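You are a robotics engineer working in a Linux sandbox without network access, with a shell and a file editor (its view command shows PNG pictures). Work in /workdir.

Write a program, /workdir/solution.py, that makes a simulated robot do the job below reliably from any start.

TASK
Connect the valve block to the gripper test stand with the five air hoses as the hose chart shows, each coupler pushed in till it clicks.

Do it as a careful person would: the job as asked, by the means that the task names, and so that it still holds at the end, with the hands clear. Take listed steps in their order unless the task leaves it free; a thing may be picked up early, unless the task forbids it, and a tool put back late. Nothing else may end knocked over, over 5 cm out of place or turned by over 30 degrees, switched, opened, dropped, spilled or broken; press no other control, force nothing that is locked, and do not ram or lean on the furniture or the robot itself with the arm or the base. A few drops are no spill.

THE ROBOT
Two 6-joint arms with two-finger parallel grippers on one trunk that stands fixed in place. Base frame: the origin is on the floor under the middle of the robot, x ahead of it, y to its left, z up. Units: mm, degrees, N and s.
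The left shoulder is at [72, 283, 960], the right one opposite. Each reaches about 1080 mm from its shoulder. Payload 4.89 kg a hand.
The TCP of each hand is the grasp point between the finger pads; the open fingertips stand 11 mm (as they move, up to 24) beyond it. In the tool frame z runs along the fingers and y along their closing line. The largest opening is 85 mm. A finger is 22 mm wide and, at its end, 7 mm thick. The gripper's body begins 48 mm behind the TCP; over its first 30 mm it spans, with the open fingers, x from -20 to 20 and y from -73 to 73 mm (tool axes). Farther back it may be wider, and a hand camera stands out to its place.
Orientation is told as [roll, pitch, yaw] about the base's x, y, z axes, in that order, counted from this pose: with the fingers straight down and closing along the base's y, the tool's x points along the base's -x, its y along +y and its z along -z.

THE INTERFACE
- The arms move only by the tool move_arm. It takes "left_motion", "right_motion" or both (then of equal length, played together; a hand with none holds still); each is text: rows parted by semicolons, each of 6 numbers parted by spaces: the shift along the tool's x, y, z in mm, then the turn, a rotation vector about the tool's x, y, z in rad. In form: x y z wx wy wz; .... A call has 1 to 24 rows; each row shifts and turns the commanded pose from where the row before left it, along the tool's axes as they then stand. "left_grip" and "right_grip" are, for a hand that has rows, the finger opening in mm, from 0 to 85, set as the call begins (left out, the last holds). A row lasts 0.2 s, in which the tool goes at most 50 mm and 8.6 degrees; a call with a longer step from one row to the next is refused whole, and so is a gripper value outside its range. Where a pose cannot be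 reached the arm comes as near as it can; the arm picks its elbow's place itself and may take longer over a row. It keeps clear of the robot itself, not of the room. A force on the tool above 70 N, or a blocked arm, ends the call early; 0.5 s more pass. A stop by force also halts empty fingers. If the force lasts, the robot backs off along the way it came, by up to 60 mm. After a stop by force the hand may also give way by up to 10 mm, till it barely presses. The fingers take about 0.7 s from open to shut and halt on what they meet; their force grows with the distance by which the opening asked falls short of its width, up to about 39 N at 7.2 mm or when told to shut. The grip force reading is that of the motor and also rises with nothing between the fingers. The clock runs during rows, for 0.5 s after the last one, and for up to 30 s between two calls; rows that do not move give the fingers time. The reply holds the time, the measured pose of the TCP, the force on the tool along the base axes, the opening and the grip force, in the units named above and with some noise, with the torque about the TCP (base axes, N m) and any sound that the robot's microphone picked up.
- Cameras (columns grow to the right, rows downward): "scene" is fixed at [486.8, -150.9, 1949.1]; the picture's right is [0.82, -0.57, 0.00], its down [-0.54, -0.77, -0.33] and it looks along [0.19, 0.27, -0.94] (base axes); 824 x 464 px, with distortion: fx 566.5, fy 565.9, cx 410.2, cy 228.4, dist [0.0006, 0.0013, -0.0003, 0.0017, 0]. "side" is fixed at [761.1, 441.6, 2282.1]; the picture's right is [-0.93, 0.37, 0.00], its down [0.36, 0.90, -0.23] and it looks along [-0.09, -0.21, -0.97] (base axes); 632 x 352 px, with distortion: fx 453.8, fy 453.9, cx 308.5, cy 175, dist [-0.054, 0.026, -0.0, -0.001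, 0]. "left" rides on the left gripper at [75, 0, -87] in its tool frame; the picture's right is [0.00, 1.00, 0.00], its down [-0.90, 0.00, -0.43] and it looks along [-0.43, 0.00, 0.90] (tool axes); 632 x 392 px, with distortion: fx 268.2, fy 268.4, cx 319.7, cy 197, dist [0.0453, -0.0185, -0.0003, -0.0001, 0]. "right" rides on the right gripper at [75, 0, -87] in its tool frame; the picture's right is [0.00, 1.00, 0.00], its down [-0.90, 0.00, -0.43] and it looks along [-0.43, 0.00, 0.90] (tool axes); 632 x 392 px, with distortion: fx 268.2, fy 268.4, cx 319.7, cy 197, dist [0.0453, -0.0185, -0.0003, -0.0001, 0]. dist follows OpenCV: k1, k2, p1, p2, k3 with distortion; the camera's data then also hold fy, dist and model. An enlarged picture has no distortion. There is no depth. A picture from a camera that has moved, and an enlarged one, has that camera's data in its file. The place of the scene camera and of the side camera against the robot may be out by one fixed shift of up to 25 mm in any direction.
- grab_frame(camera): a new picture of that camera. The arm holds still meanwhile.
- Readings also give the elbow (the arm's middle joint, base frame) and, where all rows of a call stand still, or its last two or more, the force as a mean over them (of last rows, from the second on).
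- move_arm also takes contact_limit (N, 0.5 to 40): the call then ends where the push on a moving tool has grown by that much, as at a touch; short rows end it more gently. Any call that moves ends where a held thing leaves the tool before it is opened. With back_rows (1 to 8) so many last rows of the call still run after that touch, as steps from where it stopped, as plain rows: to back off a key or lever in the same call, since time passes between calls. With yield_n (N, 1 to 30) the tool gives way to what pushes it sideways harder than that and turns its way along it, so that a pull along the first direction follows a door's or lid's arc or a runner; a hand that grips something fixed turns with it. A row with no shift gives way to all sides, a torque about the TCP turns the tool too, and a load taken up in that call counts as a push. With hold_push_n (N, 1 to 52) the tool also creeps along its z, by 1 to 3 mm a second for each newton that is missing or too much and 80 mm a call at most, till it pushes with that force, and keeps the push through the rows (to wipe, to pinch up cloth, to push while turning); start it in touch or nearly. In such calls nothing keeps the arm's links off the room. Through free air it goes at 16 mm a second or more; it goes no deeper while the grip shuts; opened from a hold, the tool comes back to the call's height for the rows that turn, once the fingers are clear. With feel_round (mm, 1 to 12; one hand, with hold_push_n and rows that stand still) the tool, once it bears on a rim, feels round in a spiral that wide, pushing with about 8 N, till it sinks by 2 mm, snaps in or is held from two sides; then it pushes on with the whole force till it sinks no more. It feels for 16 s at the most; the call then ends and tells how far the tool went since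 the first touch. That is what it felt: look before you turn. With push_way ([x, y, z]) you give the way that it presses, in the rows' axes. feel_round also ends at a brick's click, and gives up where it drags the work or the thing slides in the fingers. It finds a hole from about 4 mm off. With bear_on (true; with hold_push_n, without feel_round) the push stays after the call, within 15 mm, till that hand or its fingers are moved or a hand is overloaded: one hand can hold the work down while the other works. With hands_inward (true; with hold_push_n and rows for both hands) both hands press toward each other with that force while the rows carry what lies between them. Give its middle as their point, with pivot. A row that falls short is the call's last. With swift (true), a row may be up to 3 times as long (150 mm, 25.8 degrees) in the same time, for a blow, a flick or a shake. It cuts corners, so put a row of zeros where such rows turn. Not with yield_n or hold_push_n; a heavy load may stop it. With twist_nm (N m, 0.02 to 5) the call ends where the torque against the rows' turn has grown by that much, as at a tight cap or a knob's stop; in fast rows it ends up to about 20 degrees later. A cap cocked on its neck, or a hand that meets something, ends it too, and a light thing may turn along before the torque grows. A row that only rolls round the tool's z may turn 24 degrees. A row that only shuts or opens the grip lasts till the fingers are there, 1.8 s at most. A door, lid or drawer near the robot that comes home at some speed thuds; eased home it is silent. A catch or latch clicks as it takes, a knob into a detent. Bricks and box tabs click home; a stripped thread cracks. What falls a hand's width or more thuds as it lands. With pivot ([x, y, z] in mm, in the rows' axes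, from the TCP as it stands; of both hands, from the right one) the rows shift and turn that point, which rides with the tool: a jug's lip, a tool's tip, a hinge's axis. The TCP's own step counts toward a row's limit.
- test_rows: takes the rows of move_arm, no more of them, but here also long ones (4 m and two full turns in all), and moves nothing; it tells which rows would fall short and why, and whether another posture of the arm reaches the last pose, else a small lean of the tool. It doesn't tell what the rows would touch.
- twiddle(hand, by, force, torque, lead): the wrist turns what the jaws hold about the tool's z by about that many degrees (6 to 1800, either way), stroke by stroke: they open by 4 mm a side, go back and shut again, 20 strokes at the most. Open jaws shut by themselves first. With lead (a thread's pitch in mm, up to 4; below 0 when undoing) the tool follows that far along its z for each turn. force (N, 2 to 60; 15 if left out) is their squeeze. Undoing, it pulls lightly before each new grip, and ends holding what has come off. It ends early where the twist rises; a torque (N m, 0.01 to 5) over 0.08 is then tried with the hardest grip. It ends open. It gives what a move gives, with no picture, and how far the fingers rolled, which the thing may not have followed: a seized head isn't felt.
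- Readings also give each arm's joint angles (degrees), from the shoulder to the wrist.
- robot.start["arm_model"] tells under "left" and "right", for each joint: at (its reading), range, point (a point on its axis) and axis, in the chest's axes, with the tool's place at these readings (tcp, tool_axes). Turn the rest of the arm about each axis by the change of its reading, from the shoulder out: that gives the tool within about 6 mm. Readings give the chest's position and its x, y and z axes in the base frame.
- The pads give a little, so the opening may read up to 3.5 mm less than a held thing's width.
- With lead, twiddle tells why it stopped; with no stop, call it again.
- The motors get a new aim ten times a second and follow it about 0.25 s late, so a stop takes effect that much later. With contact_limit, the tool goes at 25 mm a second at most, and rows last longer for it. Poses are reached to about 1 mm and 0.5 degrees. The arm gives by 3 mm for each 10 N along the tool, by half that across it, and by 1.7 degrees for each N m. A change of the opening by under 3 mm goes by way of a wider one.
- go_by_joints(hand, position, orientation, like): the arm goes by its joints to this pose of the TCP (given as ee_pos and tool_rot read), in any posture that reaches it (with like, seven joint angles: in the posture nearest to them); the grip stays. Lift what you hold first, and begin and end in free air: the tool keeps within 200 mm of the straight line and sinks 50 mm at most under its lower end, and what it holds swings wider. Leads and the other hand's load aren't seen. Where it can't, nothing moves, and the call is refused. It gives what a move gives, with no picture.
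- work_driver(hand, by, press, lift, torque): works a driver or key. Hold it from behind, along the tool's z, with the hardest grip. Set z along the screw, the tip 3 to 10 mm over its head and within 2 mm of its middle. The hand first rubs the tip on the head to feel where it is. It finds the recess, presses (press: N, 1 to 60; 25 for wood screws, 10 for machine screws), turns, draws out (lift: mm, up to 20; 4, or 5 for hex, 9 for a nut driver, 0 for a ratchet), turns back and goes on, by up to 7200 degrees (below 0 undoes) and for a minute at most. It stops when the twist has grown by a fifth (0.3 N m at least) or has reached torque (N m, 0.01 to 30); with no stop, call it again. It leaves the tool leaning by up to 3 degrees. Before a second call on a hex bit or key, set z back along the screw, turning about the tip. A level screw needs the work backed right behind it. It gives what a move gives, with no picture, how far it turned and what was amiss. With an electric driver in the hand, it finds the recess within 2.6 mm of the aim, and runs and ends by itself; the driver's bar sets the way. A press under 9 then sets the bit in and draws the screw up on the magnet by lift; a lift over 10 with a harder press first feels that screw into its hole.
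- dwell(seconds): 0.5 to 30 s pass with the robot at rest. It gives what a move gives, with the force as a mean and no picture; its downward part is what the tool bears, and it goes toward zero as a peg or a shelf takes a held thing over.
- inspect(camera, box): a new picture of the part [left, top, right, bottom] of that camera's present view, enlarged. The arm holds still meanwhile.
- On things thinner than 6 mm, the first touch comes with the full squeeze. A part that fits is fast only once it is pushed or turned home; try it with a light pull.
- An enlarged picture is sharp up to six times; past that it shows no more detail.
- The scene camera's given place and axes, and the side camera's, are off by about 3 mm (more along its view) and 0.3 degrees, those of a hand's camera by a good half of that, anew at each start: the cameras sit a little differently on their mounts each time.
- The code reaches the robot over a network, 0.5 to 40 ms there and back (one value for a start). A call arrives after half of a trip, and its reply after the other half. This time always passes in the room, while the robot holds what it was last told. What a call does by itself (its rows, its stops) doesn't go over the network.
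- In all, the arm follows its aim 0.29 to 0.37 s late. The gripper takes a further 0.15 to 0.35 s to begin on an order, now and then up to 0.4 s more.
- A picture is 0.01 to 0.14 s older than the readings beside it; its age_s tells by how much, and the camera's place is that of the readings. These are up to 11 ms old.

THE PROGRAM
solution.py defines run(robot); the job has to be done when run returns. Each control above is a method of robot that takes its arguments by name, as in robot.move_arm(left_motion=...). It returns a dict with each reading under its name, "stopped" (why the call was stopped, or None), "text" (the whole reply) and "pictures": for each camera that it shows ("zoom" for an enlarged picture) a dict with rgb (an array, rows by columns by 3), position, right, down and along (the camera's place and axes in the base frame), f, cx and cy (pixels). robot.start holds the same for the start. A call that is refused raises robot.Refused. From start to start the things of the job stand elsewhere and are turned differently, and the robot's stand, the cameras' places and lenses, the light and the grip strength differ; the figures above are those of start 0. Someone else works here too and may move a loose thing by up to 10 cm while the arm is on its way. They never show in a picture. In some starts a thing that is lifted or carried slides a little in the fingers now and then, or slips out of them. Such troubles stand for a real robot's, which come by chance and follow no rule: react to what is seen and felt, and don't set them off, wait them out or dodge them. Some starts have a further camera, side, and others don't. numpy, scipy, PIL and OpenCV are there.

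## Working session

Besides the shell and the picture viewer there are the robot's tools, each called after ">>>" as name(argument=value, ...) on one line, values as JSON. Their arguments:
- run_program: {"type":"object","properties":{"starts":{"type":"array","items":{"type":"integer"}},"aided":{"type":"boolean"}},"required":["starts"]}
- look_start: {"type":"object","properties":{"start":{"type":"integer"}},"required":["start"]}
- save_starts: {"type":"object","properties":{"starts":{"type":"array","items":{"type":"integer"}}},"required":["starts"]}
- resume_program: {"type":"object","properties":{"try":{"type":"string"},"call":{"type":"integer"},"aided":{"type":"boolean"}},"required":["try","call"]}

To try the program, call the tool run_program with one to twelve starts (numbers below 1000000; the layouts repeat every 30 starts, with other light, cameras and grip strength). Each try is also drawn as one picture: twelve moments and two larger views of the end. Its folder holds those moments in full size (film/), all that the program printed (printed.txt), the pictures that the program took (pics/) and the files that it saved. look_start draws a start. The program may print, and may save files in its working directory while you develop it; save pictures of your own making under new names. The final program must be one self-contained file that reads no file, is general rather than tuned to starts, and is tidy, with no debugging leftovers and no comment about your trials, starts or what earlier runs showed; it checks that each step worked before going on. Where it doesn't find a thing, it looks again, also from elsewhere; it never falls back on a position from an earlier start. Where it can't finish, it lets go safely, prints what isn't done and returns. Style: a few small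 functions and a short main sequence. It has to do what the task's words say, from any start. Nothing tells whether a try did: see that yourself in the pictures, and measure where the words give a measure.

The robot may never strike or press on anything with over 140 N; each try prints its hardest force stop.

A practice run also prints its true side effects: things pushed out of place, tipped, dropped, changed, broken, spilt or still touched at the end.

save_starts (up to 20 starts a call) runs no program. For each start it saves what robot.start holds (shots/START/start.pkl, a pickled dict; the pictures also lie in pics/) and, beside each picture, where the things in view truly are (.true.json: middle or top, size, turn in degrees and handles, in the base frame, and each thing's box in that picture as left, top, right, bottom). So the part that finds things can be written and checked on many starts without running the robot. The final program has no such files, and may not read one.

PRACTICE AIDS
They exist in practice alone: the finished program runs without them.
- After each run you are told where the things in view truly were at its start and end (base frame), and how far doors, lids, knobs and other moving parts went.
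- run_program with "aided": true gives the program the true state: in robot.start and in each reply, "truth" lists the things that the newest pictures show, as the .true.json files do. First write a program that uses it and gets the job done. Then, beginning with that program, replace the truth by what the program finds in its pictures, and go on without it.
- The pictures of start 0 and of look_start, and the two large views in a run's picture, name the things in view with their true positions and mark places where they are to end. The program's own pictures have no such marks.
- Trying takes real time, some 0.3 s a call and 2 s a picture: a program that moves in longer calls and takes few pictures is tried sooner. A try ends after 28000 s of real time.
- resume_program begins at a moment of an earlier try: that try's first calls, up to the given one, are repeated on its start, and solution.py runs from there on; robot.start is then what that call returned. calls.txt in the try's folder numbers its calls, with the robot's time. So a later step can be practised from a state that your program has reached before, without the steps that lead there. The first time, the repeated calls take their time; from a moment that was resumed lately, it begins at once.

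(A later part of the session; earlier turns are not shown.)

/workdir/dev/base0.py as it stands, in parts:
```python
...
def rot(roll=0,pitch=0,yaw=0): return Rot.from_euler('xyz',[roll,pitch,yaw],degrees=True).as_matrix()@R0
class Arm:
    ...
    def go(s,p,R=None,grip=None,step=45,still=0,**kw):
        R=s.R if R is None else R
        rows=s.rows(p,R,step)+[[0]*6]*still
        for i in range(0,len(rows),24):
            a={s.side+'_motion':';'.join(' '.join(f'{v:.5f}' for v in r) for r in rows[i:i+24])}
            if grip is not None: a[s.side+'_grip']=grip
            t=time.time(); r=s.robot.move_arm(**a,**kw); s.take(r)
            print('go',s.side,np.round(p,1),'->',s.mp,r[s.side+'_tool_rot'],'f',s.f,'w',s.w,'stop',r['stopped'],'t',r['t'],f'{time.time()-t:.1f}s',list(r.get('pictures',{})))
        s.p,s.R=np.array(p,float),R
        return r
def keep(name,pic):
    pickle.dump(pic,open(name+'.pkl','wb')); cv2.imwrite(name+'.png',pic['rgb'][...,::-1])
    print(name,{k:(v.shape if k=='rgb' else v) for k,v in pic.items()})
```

```bash
cd /workdir; ls runs/003_start0 runs/003_start0/*/; head -c 3500 runs/003_start0/printed.txt; cat runs/003_start0/calls.txt | cut -c1-200 | head; cd runs/003_start0; python3 -c "
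import cv2,numpy as np
def g(n): 
    im=cv2.imread(n+'.png'); return cv2.resize(im,(632,392))
cv2.imwrite('/workdir/v/x.png',np.vstack([np.hstack([g(a) for a in r]) for r in (('a','v','g'),('az','vz','gz'),('c','cz','d'))]))"
```

```text
runs/003_start0:
a.pkl
a.png
az.pkl
az.png
c.pkl
c.png
calls.txt
cz.pkl
cz.png
d.pkl
d.png
film
film.png
g.pkl
g.png
gz.pkl
gz.png
pics
printed.txt
solution.py
v.pkl
v.png
vz.pkl
vz.png

runs/003_start0/film/:
00_0s.png
01_0s.png
02_5s.png
03_5s.png
04_5s.png
05_5s.png
06_11s.png
07_11s.png
08_11s.png
09_11s.png
10_11s.png
11_11s.png

runs/003_start0/pics/:
000_left.json
000_left.png
000_right.json
000_right.png
000_scene.json
000_scene.png
000_side.json
000_side.png
003_left.json
003_left.png
004_zoom.json
004_zoom.png
007_left.json
007_left.png
008_zoom.json
008_zoom.png
010_left.json
010_left.png
011_zoom.json
011_zoom.png
013_left.json
013_left.png
014_zoom.json
014_zoom.png
017_left.json
017_left.png
go right [ 420 -300 1250] -> [ 418.4 -299.5 1250.6] [0.3, -0.1, 0.0] f [-0.7 -0.9 -0.2] w 85.0 stop None t 1.7 1.2s []
go left [ 700  130 1080] -> [ 698.7  128.  1081.9] [0.4, -29.7, -0.3] f [ 0.  -0.2 -0.1] w 85.3 stop None t 3.7 1.8s []
t: 3.7
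left_ee_pos: [698.7, 128.0, 1081.9]
left_tool_rot: [0.4, -29.7, -0.3]
left_ft_force: [0.0, -0.2, -0.1]
left_torque: [0.0, -0.04, 0.0]
left_gripper_width: 85.3
left_gripper_force: 0.1
left_joint angles: [16.4, 16.5, 0.0, 91.9, 137.0, 98.3, 14.1]
left_elbow: [175.1, 378.7, 1370.6]
right_ee_pos: [418.9, -299.8, 1250.9]
right_tool_rot: [0.0, 0.0, 0.0]
right_ft_force: [-0.4, -0.4, -0.9]
right_torque: [-0.01, -0.04, 0.02]
right_gripper_width: 85.0
right_gripper_force: 0.0
right_joint angles: [-2.2, -16.1, 0.0, 87.5, 71.5, 90.0, -2.2]
right_elbow: [-56.8, -407.4, 1366.5]
left joints allow a turn about the tool's z of: [190.0, -160.0]
chest position: [-0.1, -0.1, 960.1]
chest axes: [[1.0, -0.0001, 0.0001], [0.0001, 1.0, -0.0001], [-0.0001, 0.0001, 1.0]]
1.4341814517974854 taken
a {'position': array([ 590.3,  128.7, 1120.7]), 'right': array([0.0031, 1.    , 0.0059]), 'down': array([ 0.5715, -0.0066,  0.8206]), 'along': array([ 0.8206,  0.0009, -0.5716]), 'f': 268.2, 'cx': 319.7, 'cy': 197.0, 'fy': 268.4, 'dist': array([ 0.0453, -0.0185, -0.0003, -0.0001,  0.    ]), 'model': 'radial', 'age_s': 0.038, 'rgb': (392, 632, 3)}
1.0626237392425537 1.87 times; it has an f, cx and cy of its own
az {'position': array([ 590.5,  128.5, 1120.5]), 'right': array([0.0033, 1.    , 0.0055]), 'down': array([ 0.5709, -0.0063,  0.821 ]), 'along': array([ 8.210e-01,  4.000e-04, -5.709e-01]), 'f': 500.8, 'cx': 315.3, 'cy': 179.9, 'age_s': 0.022, 'rgb': (389, 632, 3)}
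go left [790 250 960] -> [788.6 249.5 961.6] [0.0, -29.9, -0.2] f [0.9 0.7 0. ] w 85.3 stop None t 5.4 1.3s []
v {'position': array([680.1, 250.6, 999.8]), 'right': array([0.0025, 1.    , 0.0013]), 'down': array([ 0.569 , -0.0025,  0.8223]), 'along': array([ 0.8223, -0.0015, -0.569 ]), 'f': 268.2, 'cx': 319.7, 'cy': 197.0, 'fy': 268.4, 'dist': array([ 0.0453, -0.0185, -0.0003, -0.0001,  0.    ]), 'model': 'radial', 'age_s': 0.048, 'rgb': (392, 632, 3)}
vz {'position': array([680.2, 250.8, 999.4]), 'right': array([0.0022, 1.    , 0.0015]), 'down': array([ 0.5692, -0.0025,  0.8222]), 'along': array([ 0.8222, -0.0011, -0.5692]), 'f': 525.5, 'cx': 315.3, 'cy': 188.8, 'age_s': 0.032, 'rgb': (389, 632, 3)}
go left [790   0 960] -> [ 7.906e+02 -8.000e-01  9.589e+02] [0.3, -29.9, -0.1] f [-0.3  0.2 -0.3] w 85.3 stop None t 7.3 1.2s []
g {'position': array([ 6.823e+02, -4.000e-01,  9.975e+02]), 'right': array([5.e-04, 1.e+00, 5.e-03]), 'down': array([ 0.5691, -0.0045,  0.8223]), 'along': array([ 0.8223,  0.0025, -0.5691]), 'f': 268.2, 'cx': 319.7, 'cy': 197.0, 'fy': 268.4, 'dist': array([ 0.0453, -0.0185, -0.0003, -0.0001,  0.    ]), 'model': 'radial', 'age_s': 0.035, 'rgb': (392, 632, 3)}
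gz {'position': array([ 6.822e+02, -5.000e-01,  9.976e+02]), 'right': array([0.0011, 1.    , 0.0045]), 'down': array([ 0.5687, -0.0043,  0.8226]), 'along': array([ 0.8226,  0.0017, -0.5687]), 'f': 525.5, 'cx': 315.3, 'cy': 188.8, 'age_s': 0.052, 'rgb': (389, 632, 3)}
go left [680 -20 940] -> [680.5 -20.  940.4] [-0.2, -0.3, 0.0] f [-0.7  1.3 -0.7] w 85.3 stop None t 8.8 1.1s []
c {'position': array([ 605.3,  -18.8, 1027.9]), 'right': array([-3.0e-04,  1.0e+00, -2.7e-03]), 'down': array([0.9015, 0.0015, 0.4327]), 'along': array([ 0.4327, -0.0023, -0.9015]), 'f': 268.2, 'cx': 319.7, 'cy': 1 1.7 s move_arm
2 3.7 s move_arm
3 3.7 s grab_frame
4 3.8 s inspect
5 5.4 s move_arm
6 5.4 s grab_frame
7 5.5 s inspect
8 7.3 s move_arm
9 7.4 s grab_frame
10 7.4 s inspect
```

View /workdir/v/x.png

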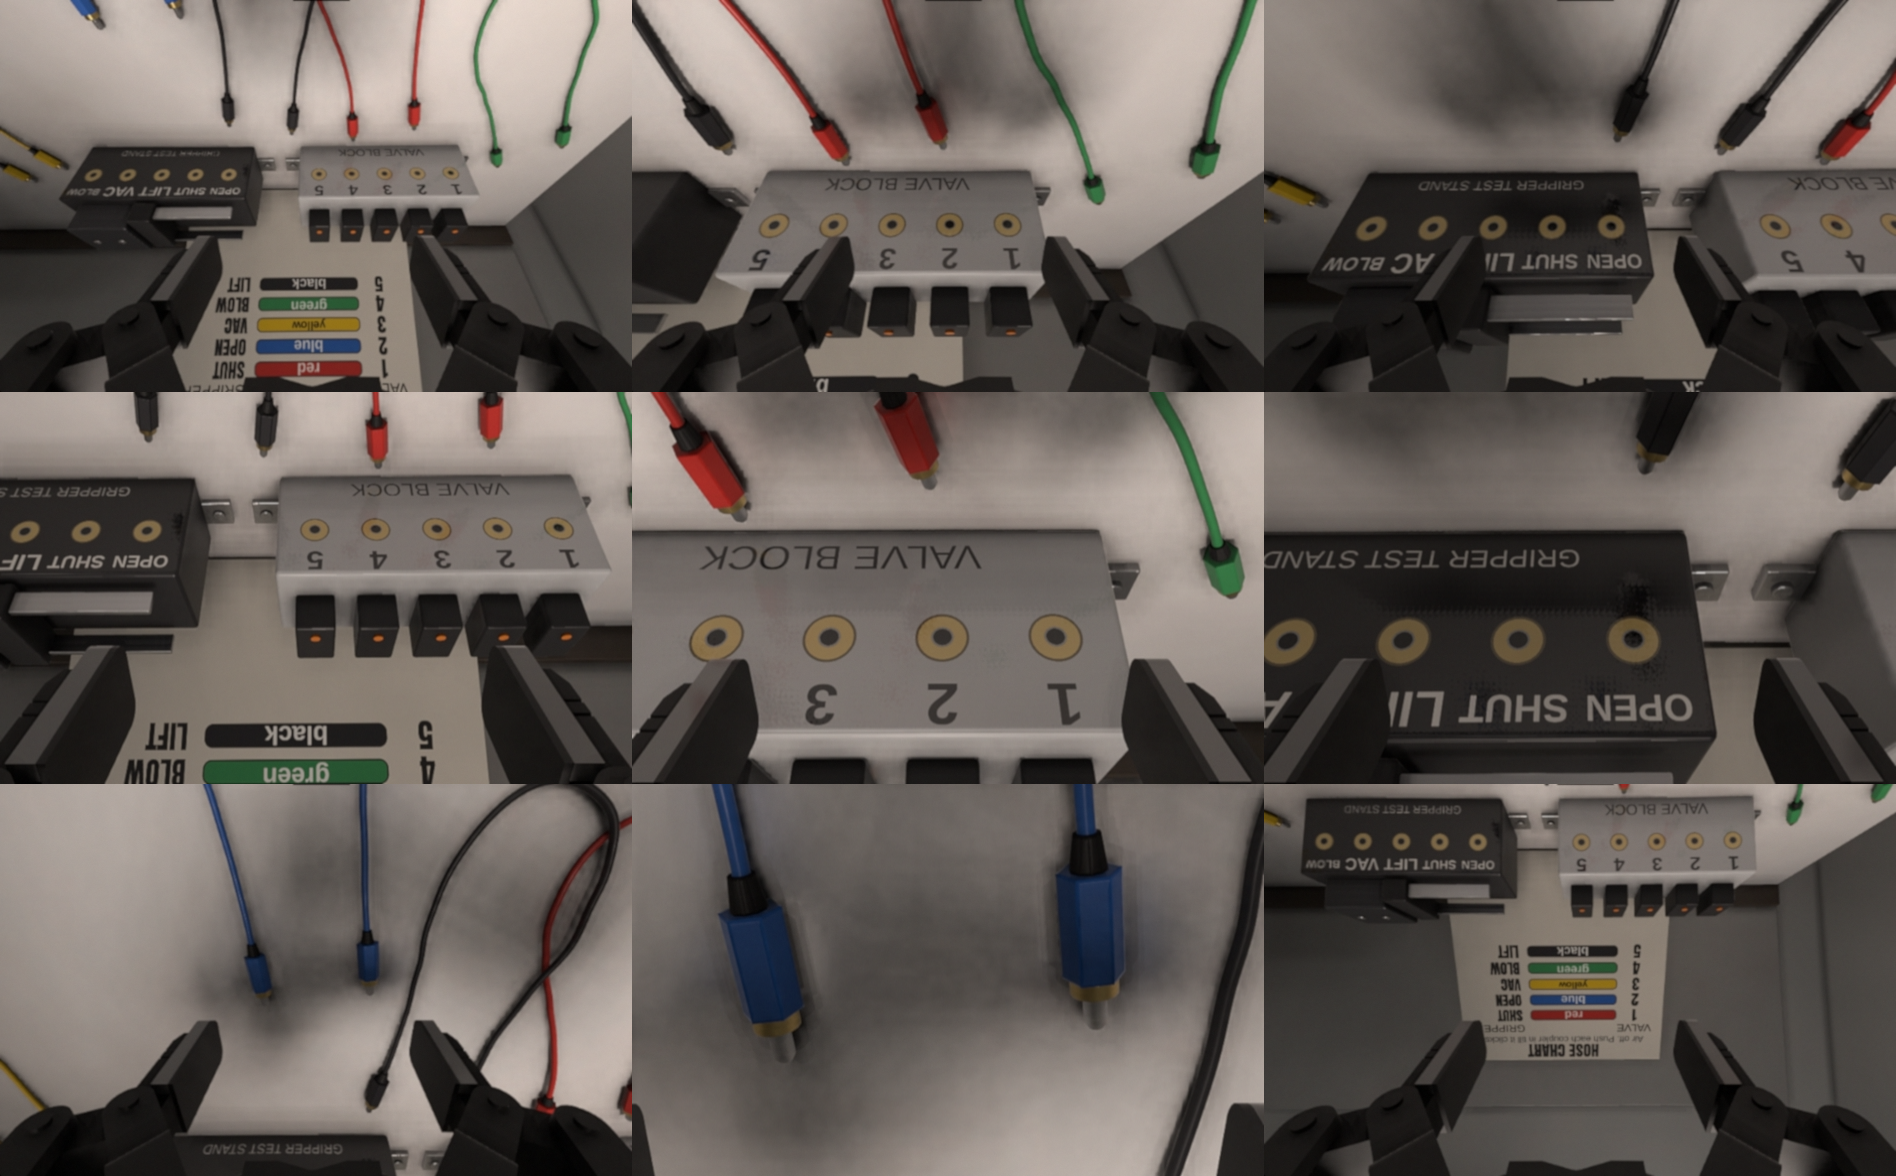

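```bash
cd /workdir; cat > dev/geo.py <<'E'
import numpy as np, cv2, pickle, json
def load(p):
    if p.endswith('.pkl'): return pickle.load(open(p,'rb'))
    d=json.load(open(p[:-4]+'.json')); d={k:(np.array(v) if isinstance(v,list) else v) for k,v in d.items()}
    d['rgb']=cv2.imread(p)[...,::-1].copy(); return d
def K(p): return np.array([[p['f'],0,p['cx']],[0,p.get('fy',p['f']),p['cy']],[0,0,1]])
def A(p): return np.array([p['right'],p['down'],p['along']])
def rays(p,uv):
    n=cv2.undistortPoints(np.array(uv,float).reshape(-1,1,2),K(p),np.array(p.get('dist',np.zeros(5)),float)).reshape(-1,2)
    d=np.c_[n,np.ones(len(n))]@A(p); return d/np.linalg.norm(d,axis=1)[:,None]
def proj(p,X):
    X=np.array(X,float); c=(X.reshape(-1,3)-p['position'])@A(p).T
    x,y=c[:,0]/c[:,2],c[:,1]/c[:,2]; k1,k2,p1,p2,k3=p.get('dist',np.zeros(5)); r=x*x+y*y; g=1+k1*r+k2*r*r+k3*r**3
    u=x*g+2*p1*x*y+p2*(r+2*x*x); v=y*g+p1*(r+2*y*y)+2*p2*x*y
    return np.stack([u*p['f']+p['cx'],v*p.get('fy',p['f'])+p['cy']],-1).reshape(X.shape[:-1]+(2,))
def tri(obs):
    M=np.zeros((3,3));b=np.zeros(3)
    for p,uv in obs:
        d=rays(p,[uv])[0]; P=np.eye(3)-np.outer(d,d); M+=P;b+=P@p['position']
    return np.linalg.solve(M,b)
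def ortho(p,o,u,v,w,h,s):
    a,b=np.meshgrid(np.arange(int(w*s))/s,np.arange(int(h*s))/s)
    uv=proj(p,np.array(o)+a[...,None]*np.array(u)+b[...,None]*np.array(v)).astype(np.float32)
    return cv2.remap(p['rgb'],uv[...,0],uv[...,1],cv2.INTER_CUBIC)
E
python3 - <<'E'
import sys; sys.path.insert(0,'dev')
from geo import *
D='runs/003_start0/'
P={n:load(D+n+'.pkl') for n in 'a az v vz g gz c cz d'.split()}
def rings(p):
    rgb=p['rgb'].astype(float); y=(rgb[...,0]+rgb[...,1])/2-rgb[...,2]
    m=((y/(rgb.max(2)+5)>0.3)&(rgb[...,1]>0.65*rgb[...,0])&(rgb[...,1]<rgb[...,0])&(rgb[...,0]>50)).astype(np.uint8)
    cs,h=cv2.findContours(m,cv2.RETR_CCOMP,cv2.CHAIN_APPROX_NONE)
    o=[]
    for c,hh in zip(cs,h[0]):
        if hh[3]<0 and hh[2]>=0 and len(c)>15: o.append(cv2.fitEllipse(c))
    return sorted(o)
for n in 'a az v vz g gz d'.split():
    print(n,[(round(e[0][0],1),round(e[0][1],1),round(e[1][0],1),round(e[1][1],1)) for e in rings(P[n])])
E
```

```text
a [(449.9, 172.8, 5.4, 12.6)]
az [(24.7, 138.4, 16.5, 26.5), (85.7, 137.9, 16.9, 25.6), (146.8, 137.6, 16.9, 25.0), (314.3, 136.5, 17.5, 23.6), (374.6, 135.6, 17.7, 25.0), (437.0, 135.9, 17.7, 25.6), (497.1, 135.2, 16.9, 24.6), (558.0, 134.7, 16.7, 25.8)]
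v [(141.9, 225.2, 16.3, 26.7), (200.8, 225.2, 16.8, 25.3), (259.8, 224.2, 19.0, 23.2), (317.1, 224.0, 20.0, 24.4), (374.8, 223.8, 19.2, 23.7)]
vz [(83.3, 244.3, 36.3, 51.6), (197.1, 243.7, 38.4, 46.7), (308.9, 242.9, 40.2, 47.2), (423.3, 243.0, 39.2, 46.6)]
g [(107.0, 228.2, 17.3, 29.2), (168.6, 227.5, 18.1, 27.1), (229.1, 226.6, 20.0, 25.9), (287.9, 225.8, 21.1, 25.8), (346.6, 225.4, 20.8, 24.0), (511.0, 225.9, 16.4, 28.3), (571.8, 225.5, 16.5, 29.4)]
gz [(24.0, 247.6, 37.6, 54.2), (138.6, 247.0, 39.3, 49.9), (253.6, 246.3, 40.0, 46.8), (369.1, 244.9, 42.5, 46.5)]
d [(59.9, 56.8, 13.3, 14.7), (98.5, 56.9, 13.3, 13.9), (136.8, 57.4, 13.5, 14.3), (175.2, 57.5, 13.3, 13.9), (213.5, 57.8, 12.8, 13.4), (316.8, 57.9, 12.2, 13.0), (354.6, 57.5, 12.5, 12.8), (392.4, 57.1, 12.6, 14.3), (430.1, 56.7, 12.1, 12.9), (468.3, 55.6, 13.2, 13.6)]
```

```bash
cd /workdir; python3 - <<'E'
import sys; sys.path.insert(0,'dev')
from geo import *
np.set_printoptions(precision=1,suppress=True)
D='runs/003_start0/'
P={n:load(D+n+'.pkl') for n in 'a az v vz g gz c cz d'.split()}
d=[(59.9, 56.8), (98.5, 56.9), (136.8, 57.4), (175.2, 57.5), (213.5, 57.8), (316.8, 57.9), (354.6, 57.5), (392.4, 57.1), (430.1, 56.7), (468.3, 55.6)]
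v=[(141.9, 225.2), (200.8, 225.2), (259.8, 224.2), (317.1, 224.0), (374.8, 223.8)]
g=[(107.0, 228.2), (168.6, 227.5), (229.1, 226.6), (287.9, 225.8), (346.6, 225.4), (511.0, 225.9), (571.8, 225.5)]
az=[(24.7, 138.4), (85.7, 137.9), (146.8, 137.6), (314.3, 136.5), (374.6, 135.6), (437.0, 135.9), (497.1, 135.2), (558.0, 134.7)]
for i in range(10):
    o=[(P['d'],d[i])]
    if i>=5:o.append((P['v'],v[i-5]))
    if i<7:o.append((P['g'],g[i]))
    if i>=2:o.append((P['az'],az[i-2]))
    X=tri(o); print(i,X,[proj(p,X)-uv for p,uv in o])
a=ortho(P['a'],[875,400,1000],[0,-1,0],[0,0,-1],550,150,3)
b=ortho(P['cz'],[720,40,866],[0,-1,0],[-1,0,0],137.5,80,12)
for i in range(0,150,10): cv2.line(a,(0,i*3),(20,i*3),(255,255,0)); cv2.putText(a,str(1000-i),(22,i*3+4),0,.4,(255,255,0))
for i in range(0,80,5): cv2.line(b,(700,i*12),(720,i*12),(255,255,0)); cv2.putText(b,str(720-i),(722,i*12+4),0,.4,(255,255,0))
for c in ([672,13],[681,-59]): cv2.circle(b,(int((40-c[1])*12),int((720-c[0])*12)),4,(255,255,255))
cv2.imwrite('v/x.png',np.vstack([a,b])[...,::-1])
E
```

```text
0 [ 837.2 -135.4  913.4] [array([-0.3,  0.4]), array([ 0.7, -0.5])]
1 [ 843.  -100.9  910. ] [array([-0.1,  0.5]), array([ 0.3, -0.6])]
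2 [843.3 -61.3 910. ] [array([0.2, 0.3]), array([-0.1, -0.1]), array([ 0. , -0.3])]
3 [843.8 -21.8 909.4] [array([0.1, 0.3]), array([-0.1, -0.1]), array([-0. , -0.3])]
4 [844.   18.3 909.3] [array([0.1, 0.3]), array([-0.1,  0. ]), array([ 0. , -0.4])]
5 [844.1 128.2 909.4] [array([0.4, 0.4]), array([-0.6, -0. ]), array([-0.6, -0.6]), array([ 0.1, -0.1])]
6 [844.  168.1 909.4] [array([0. , 0.4]), array([-0.5, -0.5]), array([-0.4, -0.4]), array([0.5, 0.3])]
7 [844.8 208.6 908.7] [array([0.2, 0.2]), array([ 0.1, -0. ]), array([-0.5, -0.3])]
8 [845.  248.5 908.6] [array([0.1, 0. ]), array([-0.1, -0. ]), array([-0.2,  0. ])]
9 [845.4 288.8 908.1] [array([0.2, 0.2]), array([-0.1, -0.2]), array([-0.4, -0. ])]
```

View /workdir/v/x.png

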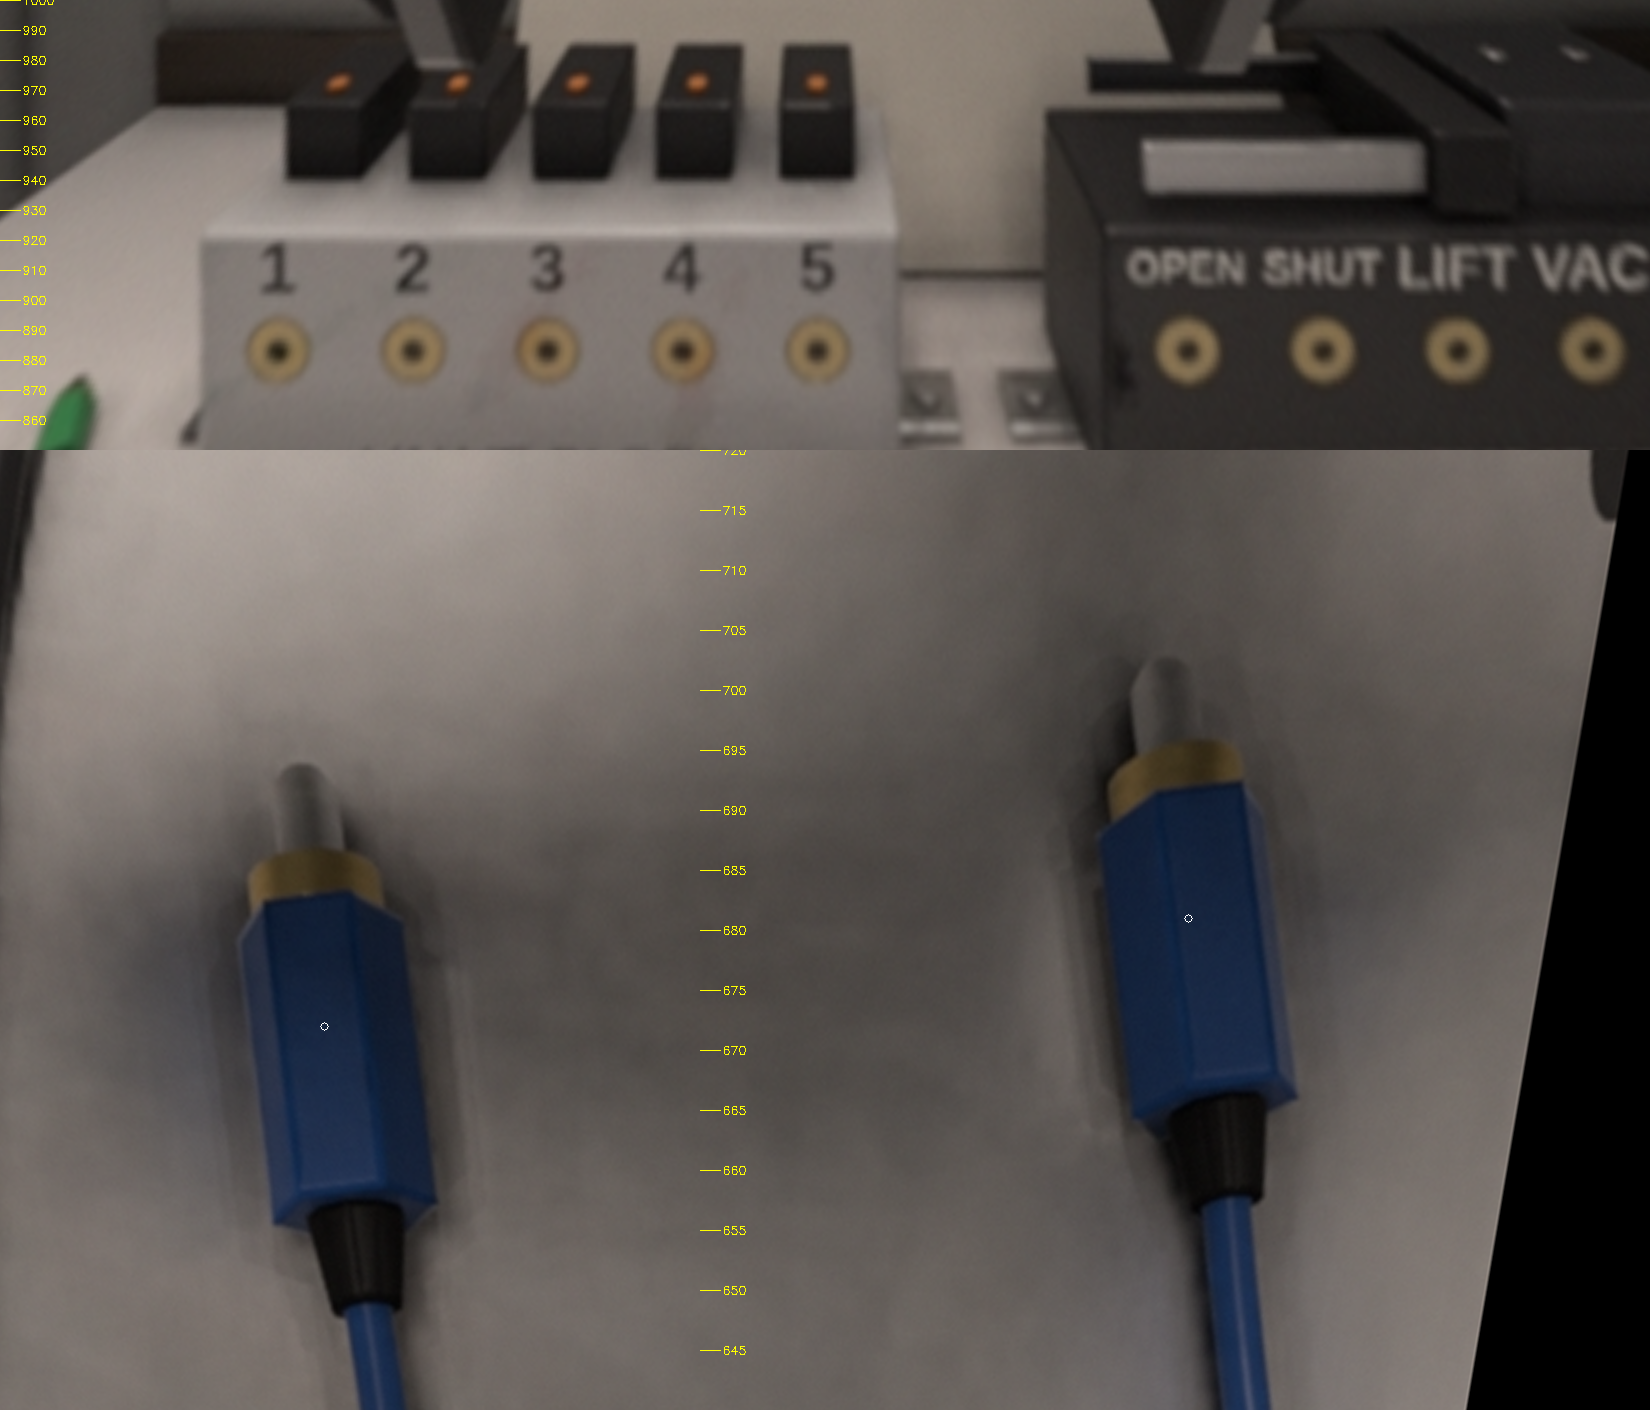

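```bash
cd /workdir; sed -i "s/^    print(name,{k.*$/    pass/; s/,list(r.get('pictures',{})))/,[l for l in r['text'].split(chr(10)) if not l.startswith(('left_','right_','chest','t:','left joints','right joints'))], r[s.side+'_gripper_force'])/; s/^R0=/np.set_printoptions(precision=1,suppress=True)\nR0=/" dev/base0.py
cat dev/base0.py > solution.py; cat >> solution.py <<'E'
def snap(robot,n,cam='left',box=None):
    if box: keep(n,robot.inspect(camera=cam,box=box)['pictures']['zoom'])
    else: keep(n,robot.grab_frame(camera=cam)['pictures'][cam])
def run(robot):
    L,Rr=Arm(robot,'left'),Arm(robot,'right')
    Rr.go([420,-300,1250])
    L.go([700,250,1000],rot(0,0,0),grip=13)
    L.go([640,250,895],still=2)
    L.go([640,250,878],contact_limit=4,step=2)
    L.go(L.p,still=3)
    L.go(L.p+[0,0,0.01],still=3)
    L.p=L.mp.copy()
    L.go(L.p+[0,0,40],still=3,grip=30)
    print('resync'); L.p=L.mp.copy(); L.R=L.mR.copy()
    R=rot(0,-12,16); ax=np.array([np.cos(.279),np.sin(.279),0]); c=np.array([794,240,866.])-3*ax
    g=c-R[:,2]*16.5
    L.go(g+[0,0,40],R,still=2); snap(robot,'a')
    L.go(g,still=2,step=15); snap(robot,'b',box=[240,190,400,290])
    L.go(g,grip=0); L.go(g,still=2); snap(robot,'c',box=[240,190,400,290])
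    L.go(g+[0,0,44],step=20); snap(robot,'d',box=[240,190,400,290])
    R=rot(0,-12,0); port=np.array([845,288.8,909.5])
    t=port-[26,0,0]-R[:,2]*16.5
    L.go(t-[10,0,0],R,step=20,still=2); snap(robot,'e',box=[240,190,400,290]); snap(robot,'f')
    Rr.go([700,30,1020],rot(0,-45,70)); snap(robot,'g','right'); 
    r=robot.grab_frame(camera='right')['pictures']['right']; c=(port-[20,0,0]-r['position'])@np.array([r['right'],r['down'],r['along']]).T
    u,v=r['cx']+r['f']*c[0]/c[2],r['cy']+r['f']*c[1]/c[2]; box=[int(u-53),int(v-33),int(u+53),int(v+33)]
    snap(robot,'h','right',box)
    L.go(t+[16,0,0],contact_limit=5,step=2); snap(robot,'i','right',box); snap(robot,'j',box=[240,190,400,290])
    L.p=L.mp.copy()
    r=L.go(L.p,still=5,hold_push_n=25,feel_round=4,push_way=list(R.T@[1,0,0])); print(r['text'])
    snap(robot,'k','right',box); snap(robot,'l',box=[240,190,400,290])
    L.p=L.mp.copy()
    L.go(L.p,grip=26,still=3)
    L.go(L.p+[-20,0,60]); snap(robot,'m','right',box); snap(robot,'n')
E
cat > dev/mont.py <<'E'
import sys,cv2,numpy as np
# usage: mont.py dir cols width names...
d,cols,w=sys.argv[1],int(sys.argv[2]),int(sys.argv[3]); ims=[]
for n in sys.argv[4:]:
    im=cv2.imread(f'{d}/{n}' if n.endswith('g') and '.' in n else f'{d}/{n}.png')
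    h=int(w*.62)
    if im is None: im=np.zeros((h,w,3),np.uint8)
    s=min(w/im.shape[1],h/im.shape[0]); im=cv2.resize(im,None,fx=s,fy=s,interpolation=cv2.INTER_AREA)[:h,:w]
    o=np.zeros((h,w,3),np.uint8); o[:im.shape[0],:im.shape[1]]=im; cv2.putText(o,n[-22:],(4,14),0,.45,(0,255,255)); ims.append(o)
while len(ims)%cols: ims.append(ims[0]*0)
cv2.imwrite('/workdir/v/x.png',np.vstack([np.hstack(ims[i:i+cols]) for i in range(0,len(ims),cols)]))
E
```

```text
(no output)
```

>>> run_program(starts=[0])

```text
start 0: the program ran to its end; ended at 34 s after 33 calls; force stops 0; side effects: none; picture: runs/004_start0/film.png
truly, at the start (base frame, mm): green air hose middle [739.0, 338.0, 863.0]; green coupler middle [830.0, 435.0, 866.0], turned -59.0 degrees; green coupler middle [867.0, 373.0, 866.0], turned -59.0 degrees; red air hose middle [678.0, 173.0, 863.0]; red coupler middle [794.0, 240.0, 866.0], turned -74.0 degrees; red coupler middle [810.0, 171.0, 866.0], turned -83.0 degrees; black air hose middle [667.0, 88.0, 864.0]; black coupler middle [799.0, 99.0, 866.0], turned -99.0 degrees; black coupler middle [786.0, 28.0, 866.0], turned -103.0 degrees; blue air hose middle [549.0, -38.0, 862.0]; blue coupler middle [672.0, 13.0, 866.0], turned -83.0 degrees; blue coupler middle [681.0, -59.0, 866.0], turned -83.0 degrees; yellow air hose middle [761.0, -315.0, 863.0]; yellow coupler middle [865.0, -232.0, 866.0], turned -67.0 degrees; yellow coupler middle [893.0, -298.0, 866.0], turned -67.0 degrees
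truly, at the end (base frame, mm): green air hose middle [739.0, 338.0, 863.0]; green coupler middle [830.0, 435.0, 866.0], turned -59.0 degrees; green coupler middle [867.0, 373.0, 866.0], turned -59.0 degrees; red air hose middle [700.0, 235.0, 875.0]; red coupler middle [832.0, 290.0, 910.0], turned -90.0 degrees; red coupler middle [820.0, 167.0, 866.0], turned -95.0 degrees; black air hose middle [667.0, 90.0, 863.0]; black coupler middle [799.0, 100.0, 866.0], turned -102.0 degrees; black coupler middle [786.0, 28.0, 866.0], turned -103.0 degrees; blue air hose middle [549.0, -38.0, 862.0]; blue coupler middle [672.0, 13.0, 866.0], turned -83.0 degrees; blue coupler middle [681.0, -59.0, 866.0], turned -83.0 degrees; yellow air hose middle [761.0, -315.0, 863.0]; yellow coupler middle [865.0, -232.0, 866.0], turned -67.0 degrees; yellow coupler middle [893.0, -298.0, 866.0], turned -67.0 degrees; hose chart middle [1001.0, 96.0, 1019.0], turned -90.0 degrees
8 926.9] [0.0, -12.2, 15.9] f [-0.9  0.5 -0.3] w 14.1 stop None t 19.7 1.9s [] 38.2
go left [805.6 288.8 925.6] -> [806.2 287.6 927.6] [0.1, -12.2, 0.0] f [ 0.  -0.3 -0.5] w 14.1 stop None t 21.4 3.2s [] 38.4
go right [ 700   30 1020] -> [ 699.    31.  1020.2] [-0.1, -44.6, 70.3] f [ 0.7 -0.5 -0.1] w 85.0 stop None t 24.3 4.7s [] 0.1
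go left [831.6 288.8 925.6] -> [816.  288.2 926.6] [0.1, -12.2, 0.1] f [-1.5  1.2  0.1] w 14.1 stop stopped in row 8 (left hand): the force on the tool changed by as much as was asked; the commanded pose now lies on the row's line, as far along as the tool got t 26.4 4.4s ["stopped in row 8 (left hand): the force on the tool changed by as much as was asked; the commanded pose now lies on the row's line, as far along as the tool got"] 38.8
go left [816.  288.2 926.6] -> [829.4 289.6 931.6] [0.8, -5.7, 0.6] f [-1.7 -1.1  0.9] w 12.5 stop stopped in row 6 (left hand): it sank and bears again, or is held from two sides; the commanded pose is now the measured one t 31.4 9.1s ['the left tool went since the first touch: [11.6, 0.0, 2.2]', 'heard: snap', 'stopped in row 6 (left hand): it sank and bears again, or is held from two sides; the commanded pose is now the measured one'] 34.1
t: 31.4
left_ee_pos: [829.4, 289.6, 931.6]
left_tool_rot: [0.8, -5.7, 0.6]
left_ft_force: [-1.7, -1.1, 0.9]
left_mean force: [-11.42, 1.06, 1.73]
left_torque: [0.02, 0.02, -0.01]
left_gripper_width: 12.5
left_gripper_force: 34.1
left_joint angles: [0.0, 40.1, 0.0, 68.2, 113.9, 90.9, 0.6]
left_elbow: [333.8, 411.8, 1284.5]
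right_ee_pos: [699.1, 30.9, 1019.9]
right_tool_rot: [-0.2, -44.8, 70.2]
right_ft_force: [0.5, 0.1, 0.3]
right_mean force: [-0.06, 0.09, -0.03]
right_torque: [-0.01, -0.02, -0.01]
right_gripper_width: 85.0
right_gripper_force: 0.1
right_joint angles: [14.7, 28.9, 0.0, 90.0, 148.5, 54.6, -45.8]
right_elbow: [258.3, -362.7, 1333.4]
left joints allow a turn about the tool's z of: [170.0, -170.0]
the left tool went since the first touch: [11.6, 0.0, 2.2]
chest position: [0.0, -0.1, 960.1]
chest axes: [[1.0, -0.0001, 0.0001], [0.0001, 1.0, 0.0], [-0.0001, 0.0, 1.0]]
heard: snap
stopped in row 6 (left hand): it sank and bears again, or is held from two sides; the commanded pose is now the measured one
go left [829.4 289.6 931.6] -> [829.4 289.6 931.6] [0.8, -5.7, 0.6] f [-0.8  0.3  0.8] w 26.3 stop None t 33.3 1.2s [] 0.1
go left [809.4 289.6 991.6] -> [815.4 288.6 991.6] [0.8, -5.7, 0.6] f [ 0.3 -0.5  0.3] w 26.3 stop None t 34.4 0.7s [] 0.0
```

```bash
cd /workdir; head -13 runs/004_start0/printed.txt | cut -c1-260; python3 dev/mont.py runs/004_start0 4 470 a b c d e f g h i j k l m n
```

```text
go right [ 420 -300 1250] -> [ 418.4 -299.5 1250.6] [0.3, -0.1, 0.0] f [-0.7 -0.9 -0.2] w 85.0 stop None t 1.7 1.0s [] 0.1
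go left [ 700  250 1000] -> [ 699.3  248.9 1001.5] [-0.1, 0.2, 0.0] f [ 0.1 -0.3  0. ] w 13.1 stop None t 3.7 1.1s [] 0.1
go left [640 250 895] -> [638.2 250.1 895.8] [-0.2, 0.0, 0.0] f [-0.8  0.6  0.6] w 13.1 stop None t 5.3 0.9s [] 0.1
go left [640 250 878] -> [640.2 249.7 884.1] [-0.1, 0.1, 0.0] f [0.3 0.1 1. ] w 13.1 stop stopped in row 8 (left hand): the force on the tool changed by as much as was asked; the commanded pose now lies on the row's line, as far along as the tool got t 7.5 1.8
go left [640. 250. 878.] -> [640.2 249.8 884.1] [-0.2, 0.1, 0.0] f [0.4 0.1 0.1] w 13.1 stop None t 8.9 1.0s [] 0.1
go left [640. 250. 878.] -> [640.2 249.8 884.1] [-0.2, 0.1, 0.0] f [-0.5  1.1 -0.6] w 13.1 stop None t 10.3 1.2s [] 0.0
go left [640.2 249.8 924.1] -> [639.9 250.5 923.1] [-0.2, 0.1, 0.0] f [ 0.8 -0.2  0. ] w 29.9 stop None t 11.7 1.2s [] 0.0
resync
go left [787.8 238.2 922.1] -> [786.8 236.  923.3] [0.2, -12.1, 15.9] f [-0.5  0.5 -0.4] w 29.9 stop None t 13.5 1.7s [] 0.1
go left [787.8 238.2 882.1] -> [788.1 236.4 885.3] [0.1, -12.1, 15.9] f [-1.   0.   4.4] w 29.9 stop None t 15.2 1.0s [] 0.0
go left [787.8 238.2 882.1] -> [788.  236.4 885.9] [0.0, -12.3, 16.0] f [-1.3  0.6  8. ] w 14.1 stop None t 17.2 1.7s [] 39.0
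go left [787.8 238.2 882.1] -> [788.  236.4 885.9] [0.0, -12.3, 16.0] f [-1.3 -0.1  8. ] w 14.1 stop None t 18.4 1.6s [] 38.8
go left [787.8 238.2 926.1] -> [788.5 237.8 926.9] [0.0, -12.2, 15.9] f [-0.9  0.5 -0.3] w 14.1 stop None t 19.7 1.9s [] 38.2
```

View /workdir/v/x.png

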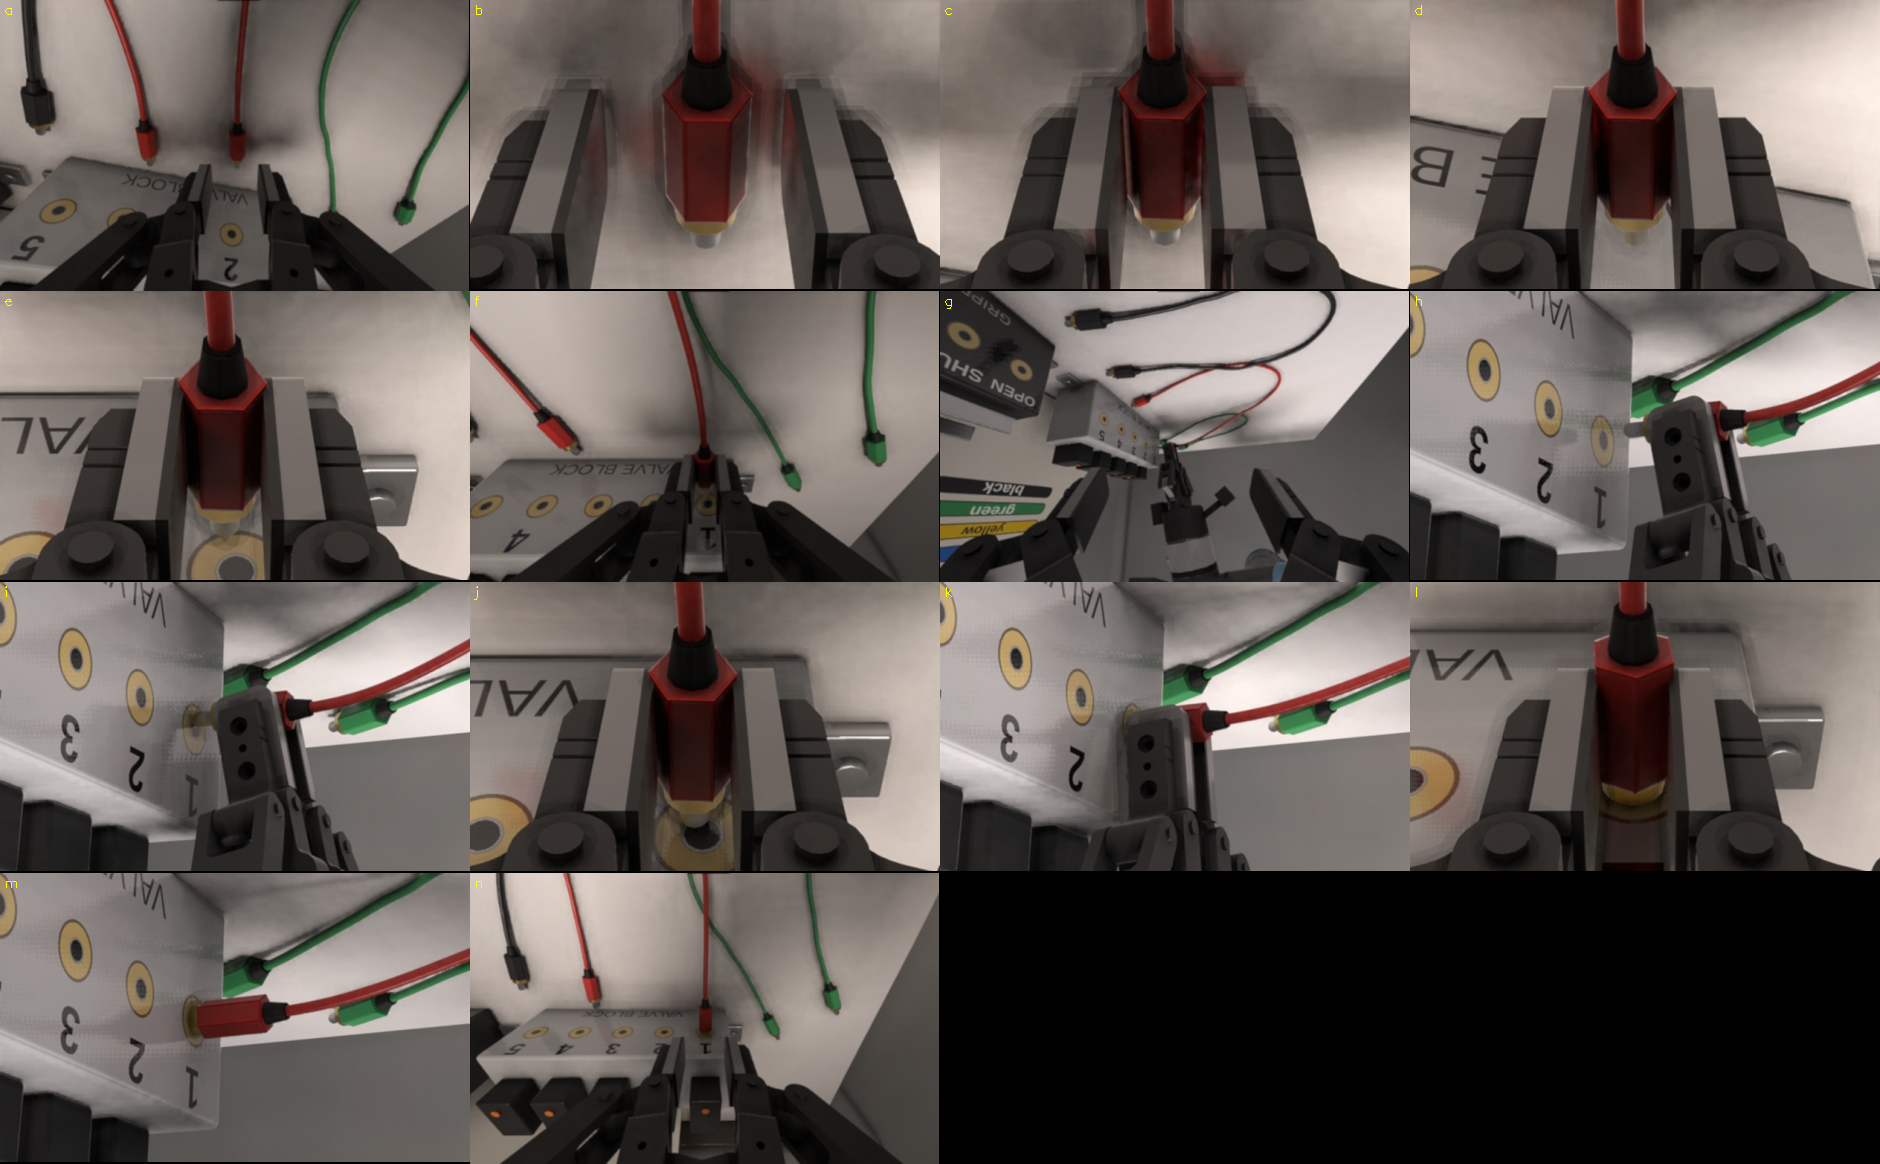

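```bash
cd /workdir; cat >> dev/base0.py <<'E'
def snap(robot,n,cam='left',box=None):
    if box: r=robot.inspect(camera=cam,box=box); keep(n,r['pictures']['zoom'])
    else: r=robot.grab_frame(camera=cam); keep(n,r['pictures'][cam])
    return r
def truth(r,col): return [(t['centre'],t['yaw']+90,t['tilt']) for t in r.get('truth',[]) if t['name']==col+' coupler']
def pick(L,c,yaw,P=10):
    R=rot(0,-P,yaw); ax=np.array([np.cos(np.radians(yaw)),np.sin(np.radians(yaw)),0]); c=np.array(c,float)-4*ax
    g=c-R[:,2]*19.8
    L.go(g+[0,0,50],R,grip=26,still=1); L.go(g,step=15,still=2); L.go(g,grip=0); L.go(g+[0,0,30],step=15)
E
cat dev/base0.py > solution.py; cat >> solution.py <<'E'
def run(robot):
    L,Rr=Arm(robot,'left'),Arm(robot,'right')
    Rr.go([380,-400,1250])
    L.go([750,373,1050])
    pick(L,[867,373,866],31)
    k=0
    for p,yaw in (([780,330,1000],20),([720,300,1100],0),([700,250,1250],0),([700,200,1330],0),([720,50,1200],0),([760,-80,1050],0),([790,-140,930],0)):
        L.go(p,rot(0,-10,yaw),step=25,still=2); r=snap(robot,f's{k}','scene'); print(truth(r,'green')); snap(robot,f't{k}','side'); k+=1
    R=rot(0,-10,0); t=np.array([845,-140,910])-[27,0,0]-R[:,2]*19.8
    L.go(t-[6,0,0],R,still=3); L.go(L.p+(t-[6,0,0]-L.mp),still=2); snap(robot,'e',box=[240,190,400,290])
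    for i in range(9):
        L.go(L.p+[3,0,0],still=2)
    snap(robot,'f',box=[240,190,400,290])
    L.go(L.mp,grip=24,still=3); L.go(L.p+[-20,0,80]); L.go([600,200,1200]); r=snap(robot,'s7','scene'); print(truth(r,'green'))
E
```

```text
(no output)
```

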